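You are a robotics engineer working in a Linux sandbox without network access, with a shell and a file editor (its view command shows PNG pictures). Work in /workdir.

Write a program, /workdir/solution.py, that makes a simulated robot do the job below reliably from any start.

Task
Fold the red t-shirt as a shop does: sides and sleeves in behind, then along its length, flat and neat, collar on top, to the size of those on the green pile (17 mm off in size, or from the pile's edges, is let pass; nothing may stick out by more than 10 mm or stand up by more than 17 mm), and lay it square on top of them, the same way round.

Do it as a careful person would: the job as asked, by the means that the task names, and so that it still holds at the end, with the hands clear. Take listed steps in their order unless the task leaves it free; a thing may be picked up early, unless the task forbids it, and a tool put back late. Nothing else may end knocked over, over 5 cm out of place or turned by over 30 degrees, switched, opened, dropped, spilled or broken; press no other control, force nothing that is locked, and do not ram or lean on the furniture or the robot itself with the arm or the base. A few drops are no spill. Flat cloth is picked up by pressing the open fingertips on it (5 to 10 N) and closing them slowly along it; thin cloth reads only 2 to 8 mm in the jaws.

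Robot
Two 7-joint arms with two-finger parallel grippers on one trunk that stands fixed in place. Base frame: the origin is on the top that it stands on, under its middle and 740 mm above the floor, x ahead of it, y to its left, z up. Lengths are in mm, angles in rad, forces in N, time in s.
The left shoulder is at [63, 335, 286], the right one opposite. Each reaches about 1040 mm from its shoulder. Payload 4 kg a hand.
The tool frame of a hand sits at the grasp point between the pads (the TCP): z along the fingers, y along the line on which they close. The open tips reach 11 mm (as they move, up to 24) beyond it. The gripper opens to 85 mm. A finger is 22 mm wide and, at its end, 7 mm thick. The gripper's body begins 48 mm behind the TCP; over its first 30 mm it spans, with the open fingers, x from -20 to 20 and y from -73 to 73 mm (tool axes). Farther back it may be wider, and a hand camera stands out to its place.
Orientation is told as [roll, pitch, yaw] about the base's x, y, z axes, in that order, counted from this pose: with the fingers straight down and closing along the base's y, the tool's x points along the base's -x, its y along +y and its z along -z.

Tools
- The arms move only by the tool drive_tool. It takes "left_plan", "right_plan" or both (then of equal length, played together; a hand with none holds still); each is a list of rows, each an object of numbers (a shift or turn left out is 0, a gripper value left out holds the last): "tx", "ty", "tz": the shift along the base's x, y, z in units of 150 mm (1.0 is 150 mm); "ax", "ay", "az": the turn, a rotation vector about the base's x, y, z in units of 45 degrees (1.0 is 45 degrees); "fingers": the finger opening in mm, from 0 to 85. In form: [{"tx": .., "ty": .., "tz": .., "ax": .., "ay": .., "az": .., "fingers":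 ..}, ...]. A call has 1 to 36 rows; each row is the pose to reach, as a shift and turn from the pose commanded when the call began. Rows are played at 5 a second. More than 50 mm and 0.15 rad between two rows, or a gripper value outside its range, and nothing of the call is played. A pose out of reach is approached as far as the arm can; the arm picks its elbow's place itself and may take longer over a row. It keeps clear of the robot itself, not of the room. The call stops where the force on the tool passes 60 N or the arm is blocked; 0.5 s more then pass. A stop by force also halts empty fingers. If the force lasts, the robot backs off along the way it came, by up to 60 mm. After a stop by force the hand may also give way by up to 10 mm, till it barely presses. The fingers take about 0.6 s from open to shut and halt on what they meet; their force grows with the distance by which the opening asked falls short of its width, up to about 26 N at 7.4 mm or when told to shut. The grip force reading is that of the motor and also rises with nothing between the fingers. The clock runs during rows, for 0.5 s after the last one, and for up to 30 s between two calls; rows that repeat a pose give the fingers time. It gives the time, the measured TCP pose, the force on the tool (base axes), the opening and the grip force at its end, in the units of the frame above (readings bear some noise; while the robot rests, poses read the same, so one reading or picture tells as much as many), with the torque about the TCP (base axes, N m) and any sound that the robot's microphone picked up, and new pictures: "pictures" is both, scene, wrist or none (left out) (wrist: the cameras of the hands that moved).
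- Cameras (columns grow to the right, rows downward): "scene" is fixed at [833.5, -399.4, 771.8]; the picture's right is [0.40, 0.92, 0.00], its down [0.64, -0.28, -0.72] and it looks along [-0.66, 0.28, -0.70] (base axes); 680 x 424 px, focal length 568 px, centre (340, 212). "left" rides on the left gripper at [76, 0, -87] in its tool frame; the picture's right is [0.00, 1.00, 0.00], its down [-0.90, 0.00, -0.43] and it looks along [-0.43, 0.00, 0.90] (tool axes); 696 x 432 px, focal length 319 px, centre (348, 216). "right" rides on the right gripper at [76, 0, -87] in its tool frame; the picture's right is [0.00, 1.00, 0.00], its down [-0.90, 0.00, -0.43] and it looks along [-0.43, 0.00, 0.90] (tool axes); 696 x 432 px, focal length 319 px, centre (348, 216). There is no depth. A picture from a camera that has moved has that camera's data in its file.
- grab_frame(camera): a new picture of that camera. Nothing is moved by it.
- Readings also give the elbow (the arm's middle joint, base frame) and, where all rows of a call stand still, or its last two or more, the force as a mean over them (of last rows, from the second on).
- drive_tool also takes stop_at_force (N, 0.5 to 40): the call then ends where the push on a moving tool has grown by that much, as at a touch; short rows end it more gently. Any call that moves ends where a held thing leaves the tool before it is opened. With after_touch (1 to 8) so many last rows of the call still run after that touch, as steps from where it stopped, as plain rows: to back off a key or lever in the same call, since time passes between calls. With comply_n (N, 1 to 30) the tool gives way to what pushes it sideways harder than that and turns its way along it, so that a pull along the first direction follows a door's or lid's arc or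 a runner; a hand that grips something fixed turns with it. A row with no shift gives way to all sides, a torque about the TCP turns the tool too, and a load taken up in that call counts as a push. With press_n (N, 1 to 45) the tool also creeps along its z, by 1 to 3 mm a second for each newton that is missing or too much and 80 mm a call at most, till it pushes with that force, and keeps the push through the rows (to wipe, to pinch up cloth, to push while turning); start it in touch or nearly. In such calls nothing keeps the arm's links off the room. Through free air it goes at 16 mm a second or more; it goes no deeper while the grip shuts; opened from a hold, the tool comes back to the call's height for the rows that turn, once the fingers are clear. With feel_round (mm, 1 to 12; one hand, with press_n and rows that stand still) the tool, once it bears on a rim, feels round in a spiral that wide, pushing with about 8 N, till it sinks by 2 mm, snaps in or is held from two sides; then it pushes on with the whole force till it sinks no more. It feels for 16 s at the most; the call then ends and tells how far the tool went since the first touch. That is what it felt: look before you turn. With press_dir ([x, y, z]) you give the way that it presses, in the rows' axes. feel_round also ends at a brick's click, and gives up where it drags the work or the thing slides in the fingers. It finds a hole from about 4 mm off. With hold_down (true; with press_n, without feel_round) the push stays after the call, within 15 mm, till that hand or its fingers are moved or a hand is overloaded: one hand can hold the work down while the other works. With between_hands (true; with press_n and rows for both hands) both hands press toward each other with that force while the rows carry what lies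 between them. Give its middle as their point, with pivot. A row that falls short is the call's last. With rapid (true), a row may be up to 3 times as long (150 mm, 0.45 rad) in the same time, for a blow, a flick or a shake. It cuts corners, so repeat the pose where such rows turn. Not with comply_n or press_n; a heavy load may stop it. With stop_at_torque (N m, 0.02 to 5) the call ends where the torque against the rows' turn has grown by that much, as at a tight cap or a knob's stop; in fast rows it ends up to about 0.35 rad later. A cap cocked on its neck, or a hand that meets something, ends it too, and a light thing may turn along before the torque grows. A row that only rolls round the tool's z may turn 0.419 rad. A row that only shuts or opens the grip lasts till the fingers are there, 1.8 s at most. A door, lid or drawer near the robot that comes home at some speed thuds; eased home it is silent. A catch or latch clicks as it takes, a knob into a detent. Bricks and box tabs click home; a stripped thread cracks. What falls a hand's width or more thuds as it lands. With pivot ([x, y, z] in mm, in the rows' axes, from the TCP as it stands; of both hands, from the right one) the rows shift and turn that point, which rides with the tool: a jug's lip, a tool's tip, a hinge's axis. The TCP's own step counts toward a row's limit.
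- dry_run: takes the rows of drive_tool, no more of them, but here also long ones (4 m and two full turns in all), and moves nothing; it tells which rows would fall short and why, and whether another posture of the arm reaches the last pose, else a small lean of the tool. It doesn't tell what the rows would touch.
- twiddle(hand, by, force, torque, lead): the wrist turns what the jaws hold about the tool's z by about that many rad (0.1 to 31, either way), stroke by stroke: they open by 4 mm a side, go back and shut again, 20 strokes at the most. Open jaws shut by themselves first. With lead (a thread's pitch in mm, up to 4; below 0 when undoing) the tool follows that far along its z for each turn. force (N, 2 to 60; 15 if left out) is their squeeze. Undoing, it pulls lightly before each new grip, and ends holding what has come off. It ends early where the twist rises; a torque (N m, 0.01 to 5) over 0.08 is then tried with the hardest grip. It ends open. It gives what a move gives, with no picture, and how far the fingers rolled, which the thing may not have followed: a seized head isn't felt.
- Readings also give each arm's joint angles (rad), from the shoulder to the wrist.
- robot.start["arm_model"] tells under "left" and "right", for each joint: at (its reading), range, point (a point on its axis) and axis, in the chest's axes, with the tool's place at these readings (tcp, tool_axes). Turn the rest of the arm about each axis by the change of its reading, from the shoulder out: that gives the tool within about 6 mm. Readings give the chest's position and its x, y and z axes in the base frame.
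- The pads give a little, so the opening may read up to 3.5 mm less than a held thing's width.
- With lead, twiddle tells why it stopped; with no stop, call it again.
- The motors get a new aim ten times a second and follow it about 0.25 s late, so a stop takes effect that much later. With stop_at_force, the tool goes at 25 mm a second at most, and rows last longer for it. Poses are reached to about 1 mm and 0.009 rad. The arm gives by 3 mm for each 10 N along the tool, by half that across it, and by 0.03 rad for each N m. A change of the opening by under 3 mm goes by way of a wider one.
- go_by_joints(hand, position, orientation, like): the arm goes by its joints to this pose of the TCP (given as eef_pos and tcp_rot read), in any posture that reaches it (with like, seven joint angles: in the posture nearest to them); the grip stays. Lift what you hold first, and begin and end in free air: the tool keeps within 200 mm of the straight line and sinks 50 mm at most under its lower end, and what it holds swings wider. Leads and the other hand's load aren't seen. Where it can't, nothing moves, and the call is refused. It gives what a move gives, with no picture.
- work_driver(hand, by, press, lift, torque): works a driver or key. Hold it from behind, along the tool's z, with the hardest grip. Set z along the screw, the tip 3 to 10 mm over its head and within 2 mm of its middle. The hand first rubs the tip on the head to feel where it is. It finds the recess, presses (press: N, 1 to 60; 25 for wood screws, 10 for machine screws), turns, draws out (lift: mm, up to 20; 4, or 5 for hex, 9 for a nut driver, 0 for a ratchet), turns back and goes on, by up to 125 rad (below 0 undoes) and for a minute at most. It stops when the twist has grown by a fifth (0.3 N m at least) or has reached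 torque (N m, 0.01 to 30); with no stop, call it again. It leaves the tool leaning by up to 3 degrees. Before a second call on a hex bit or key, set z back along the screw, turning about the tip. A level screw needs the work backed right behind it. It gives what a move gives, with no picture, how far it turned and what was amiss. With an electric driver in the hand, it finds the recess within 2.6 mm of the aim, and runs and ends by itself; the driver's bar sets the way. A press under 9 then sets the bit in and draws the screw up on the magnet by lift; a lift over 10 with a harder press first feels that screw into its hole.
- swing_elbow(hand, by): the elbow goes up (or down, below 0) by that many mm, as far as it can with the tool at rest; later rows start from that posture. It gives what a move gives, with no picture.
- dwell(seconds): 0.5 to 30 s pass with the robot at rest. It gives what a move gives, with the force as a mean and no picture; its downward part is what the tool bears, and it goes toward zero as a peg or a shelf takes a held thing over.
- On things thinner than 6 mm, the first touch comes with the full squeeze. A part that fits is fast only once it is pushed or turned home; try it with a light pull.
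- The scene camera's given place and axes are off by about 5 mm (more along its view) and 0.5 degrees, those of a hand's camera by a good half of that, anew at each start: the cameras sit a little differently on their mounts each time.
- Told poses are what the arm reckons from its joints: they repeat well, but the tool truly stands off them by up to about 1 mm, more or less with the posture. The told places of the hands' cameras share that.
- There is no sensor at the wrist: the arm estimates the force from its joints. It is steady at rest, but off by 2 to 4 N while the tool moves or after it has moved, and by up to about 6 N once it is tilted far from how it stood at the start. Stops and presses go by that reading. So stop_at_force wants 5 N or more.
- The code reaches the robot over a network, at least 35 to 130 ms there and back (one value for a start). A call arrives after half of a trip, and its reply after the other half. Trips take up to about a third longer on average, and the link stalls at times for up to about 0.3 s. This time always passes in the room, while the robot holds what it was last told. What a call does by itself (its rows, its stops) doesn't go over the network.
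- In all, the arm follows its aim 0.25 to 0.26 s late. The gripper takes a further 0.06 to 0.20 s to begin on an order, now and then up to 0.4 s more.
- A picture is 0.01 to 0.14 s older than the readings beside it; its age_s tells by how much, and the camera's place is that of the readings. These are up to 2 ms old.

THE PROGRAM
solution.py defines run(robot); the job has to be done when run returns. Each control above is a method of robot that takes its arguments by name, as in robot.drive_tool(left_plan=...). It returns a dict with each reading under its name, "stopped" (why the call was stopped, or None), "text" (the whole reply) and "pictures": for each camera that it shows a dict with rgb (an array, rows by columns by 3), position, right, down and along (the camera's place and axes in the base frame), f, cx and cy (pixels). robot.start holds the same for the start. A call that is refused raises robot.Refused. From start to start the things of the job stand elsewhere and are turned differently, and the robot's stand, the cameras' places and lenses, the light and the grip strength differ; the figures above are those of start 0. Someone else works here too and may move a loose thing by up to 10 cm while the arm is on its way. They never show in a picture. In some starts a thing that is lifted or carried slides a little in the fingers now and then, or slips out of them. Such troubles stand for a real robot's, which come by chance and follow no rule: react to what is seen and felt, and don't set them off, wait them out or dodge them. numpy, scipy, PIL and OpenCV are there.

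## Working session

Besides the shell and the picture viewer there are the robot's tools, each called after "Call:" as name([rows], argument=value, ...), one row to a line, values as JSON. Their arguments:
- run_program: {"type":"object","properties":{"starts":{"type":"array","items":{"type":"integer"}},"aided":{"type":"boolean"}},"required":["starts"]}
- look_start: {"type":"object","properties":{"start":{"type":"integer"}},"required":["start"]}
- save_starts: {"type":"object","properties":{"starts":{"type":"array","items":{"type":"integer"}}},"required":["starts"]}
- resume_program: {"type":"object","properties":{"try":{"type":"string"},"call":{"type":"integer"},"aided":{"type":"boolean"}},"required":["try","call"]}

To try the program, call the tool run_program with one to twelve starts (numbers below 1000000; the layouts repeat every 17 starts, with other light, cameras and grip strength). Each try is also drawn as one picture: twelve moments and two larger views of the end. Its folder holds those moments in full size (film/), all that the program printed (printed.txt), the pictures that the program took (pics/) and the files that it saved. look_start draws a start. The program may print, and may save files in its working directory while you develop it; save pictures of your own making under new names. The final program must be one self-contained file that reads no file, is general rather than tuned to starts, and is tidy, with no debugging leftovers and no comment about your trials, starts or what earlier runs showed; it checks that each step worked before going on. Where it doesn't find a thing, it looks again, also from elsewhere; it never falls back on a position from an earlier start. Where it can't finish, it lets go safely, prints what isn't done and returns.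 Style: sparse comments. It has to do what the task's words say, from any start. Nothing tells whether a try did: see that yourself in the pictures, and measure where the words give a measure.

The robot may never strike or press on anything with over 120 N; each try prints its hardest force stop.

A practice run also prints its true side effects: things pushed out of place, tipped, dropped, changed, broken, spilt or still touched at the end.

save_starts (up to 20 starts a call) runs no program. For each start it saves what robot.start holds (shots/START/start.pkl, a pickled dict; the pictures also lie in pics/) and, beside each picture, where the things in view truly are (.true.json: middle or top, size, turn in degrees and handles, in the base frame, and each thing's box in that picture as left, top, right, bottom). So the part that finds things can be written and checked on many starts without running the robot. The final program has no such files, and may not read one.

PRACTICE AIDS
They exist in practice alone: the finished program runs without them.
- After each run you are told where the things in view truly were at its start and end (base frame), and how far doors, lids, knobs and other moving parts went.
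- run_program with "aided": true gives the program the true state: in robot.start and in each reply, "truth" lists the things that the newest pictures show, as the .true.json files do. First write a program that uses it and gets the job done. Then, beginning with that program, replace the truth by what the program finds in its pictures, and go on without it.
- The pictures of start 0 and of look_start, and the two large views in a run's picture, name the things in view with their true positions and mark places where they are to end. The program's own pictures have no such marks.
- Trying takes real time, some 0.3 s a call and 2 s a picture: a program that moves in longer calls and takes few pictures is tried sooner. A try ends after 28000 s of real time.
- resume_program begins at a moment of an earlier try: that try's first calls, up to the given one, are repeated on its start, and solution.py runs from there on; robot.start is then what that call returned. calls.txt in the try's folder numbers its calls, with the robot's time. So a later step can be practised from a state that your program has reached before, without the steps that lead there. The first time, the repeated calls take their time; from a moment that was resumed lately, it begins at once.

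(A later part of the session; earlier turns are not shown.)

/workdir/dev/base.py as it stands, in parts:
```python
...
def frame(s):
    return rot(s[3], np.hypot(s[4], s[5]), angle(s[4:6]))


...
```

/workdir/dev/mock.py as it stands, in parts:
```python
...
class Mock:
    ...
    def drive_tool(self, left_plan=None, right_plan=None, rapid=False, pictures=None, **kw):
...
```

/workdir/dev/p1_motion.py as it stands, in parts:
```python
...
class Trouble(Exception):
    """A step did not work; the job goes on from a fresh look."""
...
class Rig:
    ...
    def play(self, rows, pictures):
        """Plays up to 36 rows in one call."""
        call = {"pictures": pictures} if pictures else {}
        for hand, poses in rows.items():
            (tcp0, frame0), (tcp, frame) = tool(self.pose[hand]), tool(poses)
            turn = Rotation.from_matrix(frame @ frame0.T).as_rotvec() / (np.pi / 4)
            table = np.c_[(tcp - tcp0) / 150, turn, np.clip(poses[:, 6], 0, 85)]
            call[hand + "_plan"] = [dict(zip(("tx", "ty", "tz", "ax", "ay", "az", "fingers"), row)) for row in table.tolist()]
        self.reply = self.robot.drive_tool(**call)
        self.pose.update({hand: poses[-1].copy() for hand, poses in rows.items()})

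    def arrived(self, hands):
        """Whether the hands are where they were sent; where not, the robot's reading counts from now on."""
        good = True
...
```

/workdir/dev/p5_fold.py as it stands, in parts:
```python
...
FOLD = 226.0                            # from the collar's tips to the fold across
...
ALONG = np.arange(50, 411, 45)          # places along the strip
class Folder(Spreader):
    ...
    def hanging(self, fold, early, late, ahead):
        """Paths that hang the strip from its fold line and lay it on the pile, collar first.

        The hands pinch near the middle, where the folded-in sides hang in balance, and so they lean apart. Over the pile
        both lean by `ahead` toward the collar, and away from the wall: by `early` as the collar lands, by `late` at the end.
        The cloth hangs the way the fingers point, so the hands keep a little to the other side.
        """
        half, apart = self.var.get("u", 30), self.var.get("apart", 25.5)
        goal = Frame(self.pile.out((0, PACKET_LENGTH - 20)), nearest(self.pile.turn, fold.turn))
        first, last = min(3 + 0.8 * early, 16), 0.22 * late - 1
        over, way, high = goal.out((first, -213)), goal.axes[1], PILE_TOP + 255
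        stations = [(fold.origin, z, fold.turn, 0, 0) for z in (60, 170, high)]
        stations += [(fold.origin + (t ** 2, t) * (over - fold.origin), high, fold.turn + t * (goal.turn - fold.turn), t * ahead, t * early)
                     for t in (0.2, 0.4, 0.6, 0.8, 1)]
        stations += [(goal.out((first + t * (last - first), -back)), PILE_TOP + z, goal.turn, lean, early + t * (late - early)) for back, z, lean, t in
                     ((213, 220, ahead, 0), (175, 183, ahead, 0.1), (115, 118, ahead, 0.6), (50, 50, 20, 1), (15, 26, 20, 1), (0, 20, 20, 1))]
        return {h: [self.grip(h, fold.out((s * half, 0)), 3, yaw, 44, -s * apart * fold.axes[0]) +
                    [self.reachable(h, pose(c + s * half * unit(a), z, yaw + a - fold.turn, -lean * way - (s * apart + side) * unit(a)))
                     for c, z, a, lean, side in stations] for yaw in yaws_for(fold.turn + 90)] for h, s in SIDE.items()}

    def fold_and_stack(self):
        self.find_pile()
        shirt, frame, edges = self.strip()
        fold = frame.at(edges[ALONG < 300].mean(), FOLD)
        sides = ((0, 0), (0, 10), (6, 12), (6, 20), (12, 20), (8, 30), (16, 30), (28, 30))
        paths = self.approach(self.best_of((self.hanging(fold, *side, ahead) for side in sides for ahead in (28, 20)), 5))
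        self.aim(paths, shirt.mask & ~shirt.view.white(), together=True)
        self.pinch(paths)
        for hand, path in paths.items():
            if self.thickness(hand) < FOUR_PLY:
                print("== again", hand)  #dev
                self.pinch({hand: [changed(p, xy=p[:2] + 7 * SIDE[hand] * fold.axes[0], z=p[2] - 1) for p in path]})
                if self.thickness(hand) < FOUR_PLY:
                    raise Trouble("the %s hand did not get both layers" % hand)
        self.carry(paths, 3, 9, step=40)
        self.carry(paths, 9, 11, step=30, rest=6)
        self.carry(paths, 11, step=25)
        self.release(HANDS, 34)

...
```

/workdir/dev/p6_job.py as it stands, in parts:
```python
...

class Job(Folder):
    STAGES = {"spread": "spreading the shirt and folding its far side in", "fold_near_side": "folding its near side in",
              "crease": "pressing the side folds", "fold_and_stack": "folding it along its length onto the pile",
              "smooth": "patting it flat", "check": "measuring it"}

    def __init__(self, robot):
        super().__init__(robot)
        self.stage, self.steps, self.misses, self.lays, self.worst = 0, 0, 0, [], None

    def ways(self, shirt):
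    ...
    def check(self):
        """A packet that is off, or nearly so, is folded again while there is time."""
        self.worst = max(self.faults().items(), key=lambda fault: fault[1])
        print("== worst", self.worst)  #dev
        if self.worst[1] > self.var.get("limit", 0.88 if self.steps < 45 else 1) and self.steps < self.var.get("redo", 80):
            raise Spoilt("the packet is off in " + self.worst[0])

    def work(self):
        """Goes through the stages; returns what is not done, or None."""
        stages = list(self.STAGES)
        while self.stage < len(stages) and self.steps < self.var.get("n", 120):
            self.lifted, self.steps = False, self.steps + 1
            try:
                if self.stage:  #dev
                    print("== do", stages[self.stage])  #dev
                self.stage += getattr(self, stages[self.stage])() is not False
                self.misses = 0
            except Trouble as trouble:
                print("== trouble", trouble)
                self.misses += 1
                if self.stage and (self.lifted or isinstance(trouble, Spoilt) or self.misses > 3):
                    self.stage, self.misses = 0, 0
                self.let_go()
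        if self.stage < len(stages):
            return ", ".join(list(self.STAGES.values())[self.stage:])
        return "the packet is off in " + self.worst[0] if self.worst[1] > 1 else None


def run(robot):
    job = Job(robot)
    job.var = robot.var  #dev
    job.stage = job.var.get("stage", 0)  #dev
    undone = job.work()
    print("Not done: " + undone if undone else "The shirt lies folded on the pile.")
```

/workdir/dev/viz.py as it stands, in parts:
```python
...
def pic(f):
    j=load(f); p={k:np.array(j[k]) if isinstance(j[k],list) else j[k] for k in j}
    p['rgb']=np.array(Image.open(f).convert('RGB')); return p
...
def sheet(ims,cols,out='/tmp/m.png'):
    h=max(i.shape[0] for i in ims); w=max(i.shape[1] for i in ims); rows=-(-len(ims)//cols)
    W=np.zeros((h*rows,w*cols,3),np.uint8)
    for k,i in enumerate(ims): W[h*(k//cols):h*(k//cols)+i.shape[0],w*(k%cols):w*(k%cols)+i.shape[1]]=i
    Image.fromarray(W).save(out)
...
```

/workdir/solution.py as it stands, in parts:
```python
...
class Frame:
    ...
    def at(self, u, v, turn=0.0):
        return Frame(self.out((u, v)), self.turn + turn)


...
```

View /tmp/m.png

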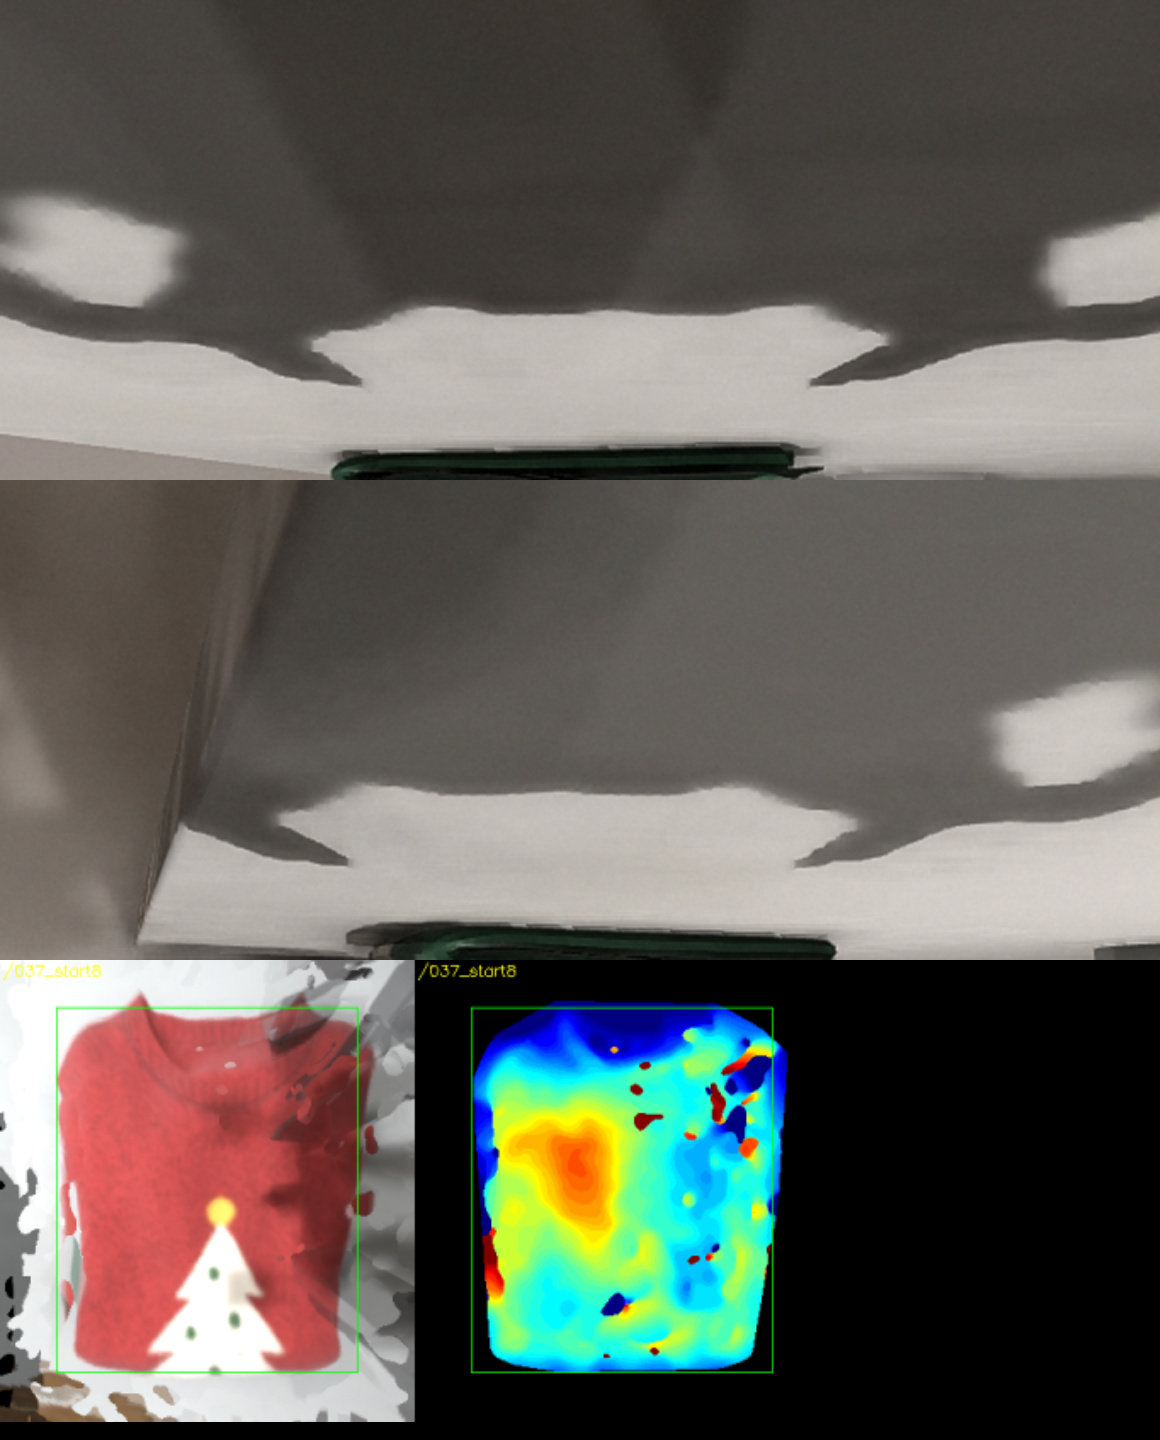

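```bash
cd /workdir/dev; python3 -c "
import viz,cv2,numpy as np
ims=[viz.pic('../runs/037_start8/pics/%s_right.png'%k)['rgb'][::-1,::-1] for k in (143,146)]
ims=[cv2.resize(i[60:240,130:570],None,fx=2.6,fy=2.6,interpolation=cv2.INTER_CUBIC) for i in ims]
viz.sheet(ims,1)"
```

```text
(no output)
```

View /tmp/m.png

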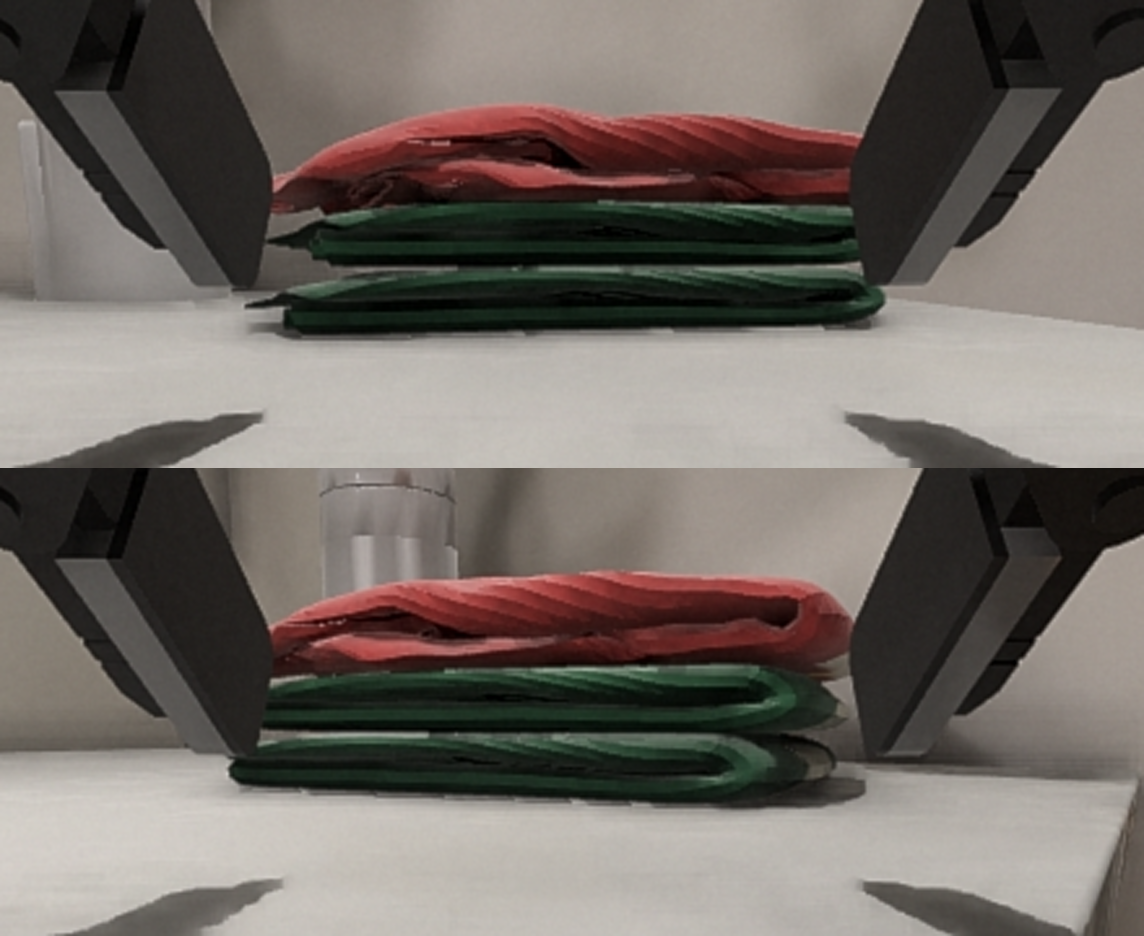

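```bash
cd /workdir/dev; for d in ../runs/036_start*; do echo -n "${d##*/} "; awk '/== worst/{f=1} f&&/^      T /{print; n++; if(n>=2) exit}' $d/log.txt | sed -E 's/.*top ([0-9.]+).*centre.: \[([^]]*)\].*/top \1 centre \2/' | tr '\n' ' '; echo; done
```

```text
036_start1 top 71.0 centre 331.0, 264.0, 53.0 top 82.0 centre 333.0, 266.0, 54.0 
036_start10 
036_start11 top 73.0 centre 305.0, 274.0, 54.0 top 80.0 centre 307.0, 277.0, 54.0 
036_start13 top 75.0 centre 382.0, 150.0, 54.0 top 81.0 centre 385.0, 152.0, 55.0 
036_start14 top 70.0 centre 319.0, 220.0, 53.0 top 79.0 centre 320.0, 224.0, 54.0 
036_start15 top 72.0 centre 335.0, 121.0, 54.0 top 78.0 centre 340.0, 124.0, 54.0 
036_start16 top 73.0 centre 345.0, 264.0, 53.0 top 76.0 centre 347.0, 266.0, 54.0 
036_start17 top 72.0 centre 309.0, 248.0, 54.0 top 80.0 centre 312.0, 249.0, 55.0 
036_start26 top 73.0 centre 335.0, 226.0, 53.0 top 77.0 centre 338.0, 224.0, 54.0 
036_start3 top 73.0 centre 329.0, 130.0, 53.0 top 78.0 centre 333.0, 127.0, 54.0 
036_start6 top 69.0 centre 381.0, 175.0, 52.0 top 74.0 centre 382.0, 172.0, 53.0 
036_start8 top 76.0 centre 310.0, 197.0, 53.0 top 76.0 centre 312.0, 201.0, 54.0 
```

```bash
cd /workdir/dev; python3 t21.py ../runs/035_start* 2>&1 | cut -c1-130; grep -E "^CREASE|half, apart" ../runs/035_start2*/solution.py | head -2; grep -o "wrapped(_run.*" ../runs/035_start26/solution.py; for d in ../runs/036_start*; do echo ${d##*/}; grep -E "^widths" $d/log.txt | tail -1; grep -E "^profile" $d/log.txt | tail -1; done
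```

```text
start12 ch 5 strip 189 pk 213>215 [-20.  -2.   6.  -3.] top 74.0 th 5.7,7.2 5.1,6.4 mid [ -3. 121.]
start12 ch 5 strip 176 pk 194>195 [-12.  -2.  -6.  -6.] top 73.0 th 6.9,7.7 6.0,6.9 mid [ -5. 120.]
start13 ch 1 strip 172 pk 193>196 [-7. -2. -0. -3.] top 74.0 th 6.0,6.8 5.8,6.1 mid [  1. 121.]
start14 ch11 strip 177 pk 197>196 [-1.  3.  6.  5.] top 72.0 th 6.2,7.0 6.2,6.5 mid [  2. 120.]
start15 ch 1 strip 184 pk 216>211 [-15.  -2.   7.   5.] top 76.0 th 6.8,7.6 6.6,6.6 mid [ -1. 125.]
start15 ch 1 strip 188 pk 220>219 [-12.  -6.  18.  -2.] top 73.0 th 6.7,7.0 6.0,6.1 mid [  5. 116.]
start15 ch 1 strip 180 pk 221>218 [-8. -4. 21.  2.] top 74.0 th 8.9,7.7 5.3,6.6 mid [  5. 119.]
start16 ch 9 strip 176 pk 204>207 [-10.  -4.   9.  -5.] top 73.0 th 7.5,7.8 6.3,6.9 mid [ -1. 120.]
start16 ch 9 strip 173 pk 201>202 [-15.  -8.  -2.  -4.] top 72.0 th 5.6,6.5 5.2,6.1 mid [ -6. 120.]
start17 ch 5 strip 186 pk 220>220 [-14.  -0.  16.   1.] top 78.0 th 6.9,8.0 5.6,6.7 mid [  2. 118.]
start17 ch 5 strip 180 pk 198>198 [-10.   2.  -2.   2.] top 73.0 th 6.6,8.5 5.2,6.7 mid [ -1. 124.]
start18 ch 9 strip 178 pk 201>203 [-17.  -0.  -2.  -0.] top 75.0 th 6.0,7.0 5.6,6.4 mid [ -4. 123.]
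start18 ch 9 strip 181 pk 204>204 [-25.  -1.  -9.  -2.] top 74.0 th 5.6,7.1 5.6,6.0 mid [ -9. 121.]
start19 ch 9 strip 189 pk 207>206 [-9.  9.  8.  4.] top 76.0 th 7.3,7.1 5.9,6.2 mid [  1. 124.]
start19 ch 9 strip 188 pk 213>208 [-17.   6.   2.   1.] top 74.0 th 5.9,7.4 5.3,6.4 mid [ -3. 121.]
start19 ch 9 strip 181 pk 185>188 [-5.  8. -6.  5.] top 76.0 th 6.4,7.1 6.2,6.2 mid [ -1. 125.]
start22 ch 9 strip 176 pk 204>206 [-17.  -1.  -1.   1.] top 72.0 th 7.4,7.1 6.9,5.9 mid [ -4. 124.]
start22 ch 9 strip 169 pk 208>205 [-15.  -0.   1.  -3.] top 69.0 th 8.1,7.9 5.9,6.9 mid [ -7. 121.]
start22 ch 9 strip 174 pk 206>203 [-8.  1.  6.  1.] top 74.0 th 5.5,8.4 6.5,6.9 mid [ -2. 122.]
start26 ch 5 strip 177 pk 202>206 [-6.  3. 10.  1.] top 73.0 th 5.8,6.8 5.4,5.4 mid [ -1. 119.]
start26 ch 5 strip 185 pk 202>206 [-9. -4.  8.  0.] top 72.0 th 6.6,7.3 5.8,5.8 mid [ -1. 119.]
start26 ch 5 strip 172 pk 196>194 [-4.  3.  1. -0.] top 72.0 th 7.4,6.7 6.1,5.8 mid [ -1. 121.]
start27 ch 5 strip 190 pk 215>210 [-11.  -2.   9.  -3.] top 81.0 th 7.0,7.6 5.7,6.9 mid [ -4. 120.]
start27 ch 5 strip 169 pk 203>203 [-1. -1. 12. -2.] top 76.0 th 7.6,7.6 6.5,6.9 mid [  2. 121.]
start28 ch13 strip 185 pk 212>209 [-17.  -6.   3.   5.] top 78.0 th 5.5,6.1 5.5,5.5 mid [ -4. 122.]
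start28 ch13 strip 181 pk 206>208 [-11.  -3.   8.   1.] top 72.0 th 7.1,7.7 6.3,6.8 mid [  2. 119.]
start28 ch13 strip 188 pk 216>214 [-22.  -4.   3.   5.] top 80.0 th 6.3,7.9 6.1,6.1 mid [ -6. 123.]
../runs/035_start22/solution.py:CREASE = 86.0                           # from the shirt's middle line to a side fold
../runs/035_start22/solution.py:        half, apart = self.var.get("u", 32), self.var.get("apart", 24)
wrapped(_run, robot, {'all':{'n':60,'redo':30}})
036_start1
widths [[164.8 162.1 159.2 159.7 162.4 163.7 165.6 166.9 168. ]]
profile [[-102. -103. -102.  -97.  -91.  -85.  -82.]] [[90. 92. 90. 87. 85. 84. 84.]] [[192. 195. 191. 184. 176. 169. 165.]]
036_start10
widths [[165.8 164.7 161.7 163.6 165.5 166.3 167.  166.5 167.9]]
profile [[-97. -97. -92. -89. -85. -82. -82.]] [[94. 97. 95. 92. 89. 86. 84.]] [[191. 194. 187. 181. 174. 169. 166.]]
036_start11
widths [[157.7 156.6 156.1 156.6 157.  156.  156.8 160.3 165.4]]
profile [[-106. -105. -103.  -99.  -92.  -81.  -76.]] [[83. 85. 84. 83. 82. 83. 81.]] [[189. 190. 187. 182. 174. 165. 156.]]
036_start13
widths [[179.  175.1 168.4 169.5 165.  163.9 160.9 161.5 159.3]]
profile [[-95. -98. -95. -98. -93. -87. -82.]] [[97. 96. 93. 91. 88. 85. 82.]] [[193. 194. 188. 189. 181. 171. 165.]]
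036_start14
widths [[173.  172.  168.5 166.5 168.  169.5 171.1 172.6 174.8]]
profile [[-89. -89. -88. -86. -83. -82. -80.]] [[ 99. 100.  97.  94.  92.  90.  89.]] [[188. 189. 185. 180. 175. 172. 169.]]
036_start15
widths [[170.2 169.7 168.1 171.8 172.3 172.4 172.4 172.  171.5]]
profile [[-90. -91. -92. -90. -86. -83. -84.]] [[101. 103. 104. 101.  96.  91.  91.]] [[191. 194. 196. 190. 182. 175. 175.]]
036_start16
widths [[159.3 159.8 159.4 160.5 163.3 164.  167.6 168.7 171. ]]
profile [[-93. -93. -92. -88. -84. -81. -79.]] [[102. 104. 100.  96.  91.  89.  89.]] [[195. 197. 192. 184. 175. 170. 168.]]
036_start17
widths [[166.9 165.  163.2 161.3 162.4 163.6 165.5 168.2 171.5]]
profile [[-94. -94. -93. -91. -88. -86. -85.]] [[97. 98. 95. 91. 87. 85. 86.]] [[191. 192. 188. 182. 175. 171. 171.]]
036_start26
widths [[173.1 173.4 173.4 175.2 176.2 176.8 174.3 174.9 175.5]]
profile [[ -97. -106. -103. -100.  -93.  -86.  -83.]] [[89. 91. 93. 93. 92. 92. 93.]] [[186. 197. 195. 192. 185. 178. 176.]]
036_start3
widths [[161.  161.5 160.6 161.8 164.5 165.5 166.8 168.  170.1]]
profile [[-100.  -99.  -95.  -93.  -88.  -84.  -83.]] [[93. 98. 95. 92. 90. 88. 87.]] [[192. 197. 190. 185. 178. 172. 170.]]
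036_start6
widths [[170.3 167.6 165.7 165.4 165.8 165.4 163.8 164.9 165.5]]
profile [[-106. -103.  -97.  -94.  -89.  -85.  -82.]] [[ 95. 102. 102.  98.  91.  87.  86.]] [[202. 205. 199. 192. 179. 172. 168.]]
036_start8
widths [[167.5 165.  158.4 157.5 159.5 161.1 163.  164.7 166.5]]
profile [[-100.  -99.  -98.  -94.  -90.  -84.  -85.]] [[90. 90. 88. 84. 82. 82. 82.]] [[190. 188. 186. 178. 172. 166. 167.]]
```

```bash
cd /workdir/dev; for s in 1 17; do awk '/== do fold_and_stack/{f=1} /== do smooth/{f=0} f' ../runs/036_start$s/log.txt | cut -c1-175 | tail -16; done; grep -n -i "droop\|sleeve" *.py v*/*.py old/* 2>/dev/null | cut -c1-160 | sort -u -t: -k3 | head -20
```

```text
choices [-95.3 -95.3 -59.  -54.  -30.  -30.  -22.2 -16.4  10.3]
approach clear 10
#94 go_by t427.5 r1965 | r [422, -218, 151] F[0, -1, 4] w85.1/0
#95 go_by t436.0 r1971 | l [342, -223, 151] F[1, -1, -1] w85.1/0
#96 drive t437.2 r1974 | l [342, -223, 79] F[0, 0, -4] w44.5/0 | r [422, -218, 80] F[0, -1, 2] w44.5/0 pics:right,left
drift {'left': array([ 0., -3.]), 'right': array([-1., -3.])}
#97 drive t445.9 r2070 | l [343, -228, 30] F[-1, 0, 3] w5.9/21 | r [423, -221, 30] F[0, 0, 9] w5.9/18
      T [[386, -32, 2], [349, -28, 2], [435, -323, 4], [342, -331, 1]] neck [394.0, -413.0, 2.0] top 28.0 open 0.43 {'centre': [384.0, -234.0, 7.0], 'corners': [[482.0, -391.0
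#98 drive t451.7 r2163 | l [301, 76, 320] F[1, 1, -2] w4.9/40 | r [356, 18, 314] F[-2, 0, 0] w4.9/40
      T [[326, 51, 98], [296, 97, 90], [337, 22, 161], [290, 87, 168]] neck [277.0, 39.0, 108.0] top 317.0 open 0.1 {'centre': [311.0, 54.0, 204.0], 'corners': [[377.0, 14.0, 
#99 drive t455.1 r2198 | l [215, 262, 318] F[-3, 0, 0] w4.9/41 | r [229, 185, 313] F[-2, 0, 3] w4.3/40
      T [[210, 217, 95], [211, 270, 88], [206, 188, 160], [203, 269, 165]] neck [164.0, 237.0, 109.0] top 315.0 open 0.1 {'centre': [203.0, 233.0, 203.0], 'corners': [[229.0, 
#100 drive t458.8 r2248 | l [420, 308, 85] F[-1, -2, -1] w4.9/40 | r [433, 230, 77] F[-4, -1, 4] w4.9/40
      T [[268, 222, 66], [230, 278, 46], [295, 203, 58], [293, 289, 55]] neck [233.0, 251.0, 45.0] top 81.0 open 0.24 {'centre': [333.0, 264.0, 57.0], 'corners': [[434.0, 198.
#101 drive t466.5 r2319 | l [433, 314, 153] F[-3, -1, 0] w85.1/0 | r [451, 204, 146] F[-1, -1, 1] w85.1/0
      T [[266, 221, 66], [229, 278, 46], [294, 203, 58], [292, 289, 55]] neck [232.0, 251.0, 44.0] top 78.0 open 0.26 {'centre': [332.0, 263.0, 56.0], 'corners': [[435.0, 197.
#133 go_by t630.5 r2812 | r [421, -229, 151] F[-2, 2, 4] w85.2/0
== refused left
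#134 go_by t634.6 r2816 | l [520, 190, 324] F[-2, 2, 2] w85.2/0
#135 go_by t640.6 r2819 | l [341, -232, 152] F[-1, 2, -1] w85.2/0
#136 drive t641.9 r2822 | l [340, -232, 80] F[-2, 0, 0] w44.0/0 | r [420, -228, 80] F[-2, 3, 4] w44.0/0 pics:right,left
drift {'left': array([ 3., -2.]), 'right': array([0., 0.])}
#137 drive t650.7 r2884 | l [342, -234, 30] F[0, 3, 5] w7.2/11 | r [423, -229, 30] F[-1, 3, 10] w7.6/12
      T [[372, -40, 2], [334, -51, 2], [432, -340, 5], [329, -345, 1]] neck [405.0, -426.0, 2.0] top 25.0 open 0.42 {'centre': [380.0, -249.0, 8.0], 'corners': [[475.0, -415.0
#138 drive t657.4 r2928 | l [305, 117, 321] F[-1, 2, -1] w6.4/8 | r [335, 43, 315] F[-3, 2, 0] w6.4/10
      T [[336, 69, 86], [300, 134, 107], [314, 59, 152], [292, 137, 154]] neck [289.0, 86.0, 96.0] top 312.0 open 0.1 {'centre': [307.0, 90.0, 202.0], 'corners': [[385.0, 35.0
#139 drive t661.2 r2951 | l [220, 322, 317] F[0, 2, 0] w6.0/8 | r [186, 250, 315] F[-3, 0, 0] w6.0/10
      T [[184, 258, 84], [207, 318, 103], [167, 269, 150], [210, 335, 150]] neck [172.0, 303.0, 97.0] top 310.0 open 0.09 {'centre': [189.0, 296.0, 201.0], 'corners': [[252.0,
#140 drive t665.1 r2983 | l [413, 238, 84] F[-2, 3, 2] w6.0/8 | r [379, 166, 80] F[-4, 3, 1] w6.0/10
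      T [[221, 245, 65], [262, 301, 63], [246, 237, 62], [302, 299, 63]] neck [215.0, 288.0, 44.0] top 82.0 open 0.25 {'centre': [314.0, 247.0, 59.0], 'corners': [[433.0, 279.
#141 drive t668.0 r2998 | l [428, 242, 152] F[-1, 3, 2] w85.2/0 | r [381, 140, 148] F[-2, 0, 2] w85.2/0
      T [[219, 246, 64], [260, 302, 62], [245, 239, 61], [301, 300, 63]] neck [214.0, 289.0, 43.0] top 82.0 open 0.26 {'centre': [313.0, 248.0, 59.0], 'corners': [[434.0, 280.
v5/p6_job.py:22:                return "far side", self.fold_far_side, shirt.fit(~SLEEVES + 0.01, whole)[0]
p6_job.py:27:                yield self.fold_far_side, shirt.fit(~SLEEVES + 0.01, whole)[0]
p6_job.py:21:            body, shoulders, bottom = share(off, ~SLEEVES, 10), share(top_off, TOP, 12), share(hem_off, HEM, 12)
p5_fold.py:43:        """Hangs the shirt from its far fold line and lays it out again, that side and its sleeve underneath."""
p5_fold.py:77:        """Raises the near fold line until its side and sleeve hang free, and lays it back over them."""
p9_valley.py:28:        frame, off = shirt.fit(1.0 * (~SLEEVES & (V < 390)) + 0.01)
p9_exp.py:11:        frame, off = shirt.fit(1.0 * ~SLEEVES + 0.01)
p9_exp.py:12:        print("flat", frame.origin, frame.turn, share(off, ~SLEEVES, 8))
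p9_valley.py:29:        print("frame", frame.origin, frame.turn, share(off, ~SLEEVES, 8))
t10.py:15:        print(k,f[11:19]+f[-14:-10],"a%.2f all %.2f body %.2f neck %.2f top %.2f hem %.2f/%.2f dT %.0f dH %.0f up %d"%(sh.area,share(off,U>-1,10),shar
lib.py:442:NECK, TOP, HEM, SLEEVES = (U < 60) & (V < 40), (U < 150) & (V < 60), V > 300, U > 160
p2_see.py:189:NECK, TOP, HEM, SLEEVES = (U < 66) & (V < 40), (U < 150) & (V < 60), V > LENGTH - 105, (U > 150) & (V < 200)
```

```bash
cd /workdir/dev; mkdir -p v8; cp $(cat parts) v8/; python3 - <<'EOF'
import re
def sub(f,a,b):
    s=open(f).read(); assert s.count(a)==1,(f,a,s.count(a)); open(f,'w').write(s.replace(a,b))
sub('p1_motion.py','''        self.reply = self.robot.drive_tool(**call)
''','''        try:
            self.reply = self.robot.drive_tool(**call)
        except self.robot.Refused as refusal:
            raise Trouble("a move was refused: %s" % refusal)
''')
sub('p5_fold.py','''        half, apart = self.var.get("u", 30), self.var.get("apart", 25.5)
''','''        half, apart = 30, 25.5
''')
sub('p5_fold.py','''        fold = frame.at(edges[ALONG < 300].mean(), FOLD)
''','''        slope, middle = np.polyfit(ALONG - FOLD, edges.mean(1), 1)
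        fold = frame.at(middle, FOLD, -np.degrees(np.arctan(slope)))
''')
sub('p6_job.py','''class Job(Folder):
''','''FUSSY_STEPS, REFOLD_STEPS, MOST_STEPS = 45, 80, 120


class Job(Folder):
''')
sub('p6_job.py','''self.var.get("limit", 0.88 if self.steps < 45 else 1) and self.steps < self.var.get("redo", 80):''','''(0.88 if self.steps < FUSSY_STEPS else 1) and self.steps < REFOLD_STEPS:''')
sub('p6_job.py','''self.var.get("n", 120)''','MOST_STEPS')
sub('p6_job.py','''                print("== trouble", trouble)
''','''                print("While %s: %s" % (self.STAGES[stages[self.stage]], trouble))
''')
sub('p6_job.py','''    job.var = robot.var  #dev
    job.stage = job.var.get("stage", 0)  #dev
''','')
EOF
cat > final.sh <<'EOF'
#!/bin/bash
cd /workdir/dev; cat $(cat parts) | grep -v '#dev$' > /workdir/solution.py
EOF
chmod +x final.sh; ./final.sh; awk '{ if (length($0)>130) n++; if (length($0)>m) m=length($0)} END {print NR, n, m}' ../solution.py; awk 'length($0)>130 {print FILENAME":"FNR": "length($0)}' $(cat parts) | wc -l; which black autopep8 yapf pyflakes flake8 ruff; python3 -c "import pyflakes" ; grep -n "var\b" ../solution.py
```

```text
1150 35 170
37which: no black in (/usr/local/sbin:/usr/local/bin:/usr/sbin:/usr/bin:/sbin:/bin)
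which: no autopep8 in (/usr/local/sbin:/usr/local/bin:/usr/sbin:/usr/bin:/sbin:/bin)
which: no yapf in (/usr/local/sbin:/usr/local/bin:/usr/sbin:/usr/bin:/sbin:/bin)
which: no pyflakes in (/usr/local/sbin:/usr/local/bin:/usr/sbin:/usr/bin:/sbin:/bin)
which: no flake8 in (/usr/local/sbin:/usr/local/bin:/usr/sbin:/usr/bin:/sbin:/bin)
which: no ruff in (/usr/local/sbin:/usr/local/bin:/usr/sbin:/usr/bin:/sbin:/bin)
Traceback (most recent call last):
  File "<string>", line 1, in <module>
    import pyflakes
ModuleNotFoundError: No module named 'pyflakes'
```

```bash
cd /workdir/dev; awk 'length($0)>130 && !/#dev$/ {print FILENAME":"FNR":"$0}' $(cat parts)
```

```text
p1_motion.py:101:    ON_TOOL = np.array([[68, 0, -90, 27], [52, 0, -160, 44], [-42, 0, -95, 24], [0, 30, -45, 28], [0, -30, -45, 28], [0, 0, 0, 22]], float)
p1_motion.py:143:        legs = [a + (b - a) * (k + 1) / parts for a, b in zip(paths.swapaxes(0, 1), paths.swapaxes(0, 1)[1:]) for k in range(parts)]
p1_motion.py:176:        centres = [knots[a] + t * (knots[b] - knots[a]) for a, b, ts, _ in self.LINKS for t in ts] + [tcp + frame @ ball[:3] for ball in self.ON_TOOL]
p1_motion.py:242:                          (ROOM_LEFT - balls[:, 1:, 1] - balls[:, 1:, 3]).min(), (balls[..., 0] - balls[..., 3] - ROOM_BACK).min())
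p1_motion.py:256:                wander, twist = max(np.abs(coarse[k, -1] - qs[-1]).max() - 0.15, 0), np.maximum(np.abs(qs[:, (0, 2)]) - 1.5, 0).max()
p1_motion.py:257:                found.append((clear - 60 * wander, 0.12 * abs(swivel) + 1.5 * np.abs(qs[0] - now).max() + 2 * i + 25 * twist, i, qs[0], balls))
p1_motion.py:309:                    return self.move(*({h: rows[h][k] for h in hands} for k in range(min(first + int(brushed[1]), count - 1), count)), pictures=pictures)
p1_motion.py:315:        postures = {h: self.arm[h].follow(self.joints(h)[None], paths[h][None], 1)[0][0] if h in rows else self.joints(h)[None] for h in HANDS}
p1_motion.py:322:        return {h: np.array([a + (b - a) * (k + 1) / n for a, b, n in zip(p, p[1:], parts) for k in range(n)]) for h, p in paths.items()}
p2_see.py:159:            votes = np.histogram2d(*(points[j] - (self.points[i] - middle) @ axes - centre).T, 100, [(-400, 400)] * 2, weights=weight[i])[0]
p2_see.py:186:SHIRT = Outline([(0, 15), (24, 13), (51, 0), (60, 8), (136, 42), (243, 108), (199, 190), (BODY + 2, 176), (BODY, LENGTH), (0, LENGTH)])
p3_hands.py:16:        on_pile = self.pile and (np.abs(self.pile.into(spot) - (0, PACKET_LENGTH / 2)) < (PACKET_WIDTH / 2 + 25, PACKET_LENGTH / 2 + 25)).all()
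p3_hands.py:51:        return clear, {h: paths[h] for h in options}, {h: (paths[h][0], chosen[h][1]) for h in paths if h not in fixed and h not in idle}
p3_hands.py:121:        poses = [over] + [changed(p, z=p[2] + lift) for p in downs for lift in (44, 44, 9, 0, 0, 44)] + [changed(downs[-1], z=CLEAR + low)]
p3_hands.py:129:            paths = {h: [[self.pose[h], self.reachable(h, changed(self.pose[h], xy=self.pose[h][:2] + shift, z=95))]] for h in hands}
p4_spread.py:13:    return (points[..., 0] < front) & (points[..., 0] > 60) & (np.abs(points[..., 1] + 55) < 430) & (norm(points[..., None, :] - bases).min(-1) > 135)
p4_spread.py:41:                     ((hang + 55, hang + 55, 10), (hang - 40, hang - 35, 25), (0.6 * hang, 0.58 * hang, 25), (0.3 * hang, 0.27 * hang, 25), (30, 22, 25), (0, 12, 25))]
p4_spread.py:43:                       [self.reachable(hand, pose(c - SIDE[hand] * span / 2 * unit(a), z, yaw + a - angle, lean * goal.axes[1])) for c, z, a, lean in stations]
p4_spread.py:47:        """Lifts the shirt at two spots and lays it out, face up if the arms can; the left hand on spots[1] keeps the same face up."""
p4_spread.py:51:        paths = self.approach(self.best_of((self.laying({h: (spots[-f * SIDE[h]], closing) for h in HANDS}, span, hang, goal) for f in flips), -2))
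p4_spread.py:63:        spots = {-s: shirt.corner(frame.out((s * BODY, LENGTH)), (s, 1) @ frame.axes) - (14 * s, 16) @ frame.axes for s in (-1, 1)}
p4_spread.py:79:                paths.append(self.grip("right", spot, z, yaw, 44) + [self.reachable("right", p) for p in line] + self.spreading("right", end, 440))
p4_spread.py:94:        stations = ((spot, z + 150, 0), (spot + 0.4 * ((360, 0) - spot), 400, 15), ((370, -40), 420, 20), ((380, -130), 250, 10), ((360, -300), 60, 0))
p4_spread.py:95:        return {"left": [self.grip("left", spot, z, yaw, 44) + [self.reachable("left", pose(xy, height, yaw, (0, -lean))) for xy, height, lean in stations]
p4_spread.py:123:        paths = self.approach({"left": left, "right": [[held] * 3 + [changed(held, z=70)] + self.spreading("right", held[3], span)]}, ["right"])
p5_fold.py:40:        return {"right": frame.out((top, shirt.across(frame, 0, top)[0] + 16)), "left": frame.out((bottom, shirt.across(frame, 0, bottom)[1] - 15))}
p5_fold.py:50:                     ((255, 365, 5, 0), (255, 335, 5, 0), (235, 245, 4, 5), (163, 160, 3, 10), (80, 75, 1, 15), (25, 24, 0, 20), (0, 13, 0, 20))]
p5_fold.py:52:                                   [self.reachable(h, pose(c - SIDE[h] * span / 2 * unit(a + 90), z, yaw + a - turn, -lean * out)) for c, z, a, lean in stations]
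p5_fold.py:69:        bent, aside, length = np.abs(edge - u - slope * vs).max(), frame.into(neck.origin)[0], frame.into(shirt.border)[:, 1].max()
p5_fold.py:85:        stations = ((35, 55, 0), (80, 125, 0), (155, 172, 0), (150, 150, 0), (98, 108, 8), (55, 55, 16), (28, 22, 22), (17, 14, 22))
p5_fold.py:87:                                   [self.reachable(h, pose(pins[h] - back * out - SIDE[h] * TAUT / 2 * frame.axes[1], z, yaw, -lean * out)) for back, z, lean in stations]
p5_fold.py:124:        stations += [(fold.origin + (t ** 2, t) * (over - fold.origin), high, fold.turn + t * (goal.turn - fold.turn), t * ahead, t * early)
p5_fold.py:126:        stations += [(goal.out((first + t * (last - first), -back)), PILE_TOP + z, goal.turn, lean, early + t * (late - early)) for back, z, lean, t in
p5_fold.py:127:                     ((213, 220, ahead, 0), (175, 183, ahead, 0.1), (115, 118, ahead, 0.6), (50, 50, 20, 1), (15, 26, 20, 1), (0, 20, 20, 1))]
p5_fold.py:129:                    [self.reachable(h, pose(c + s * half * unit(a), z, yaw + a - fold.turn, -lean * way - (s * apart + side) * unit(a)))
```

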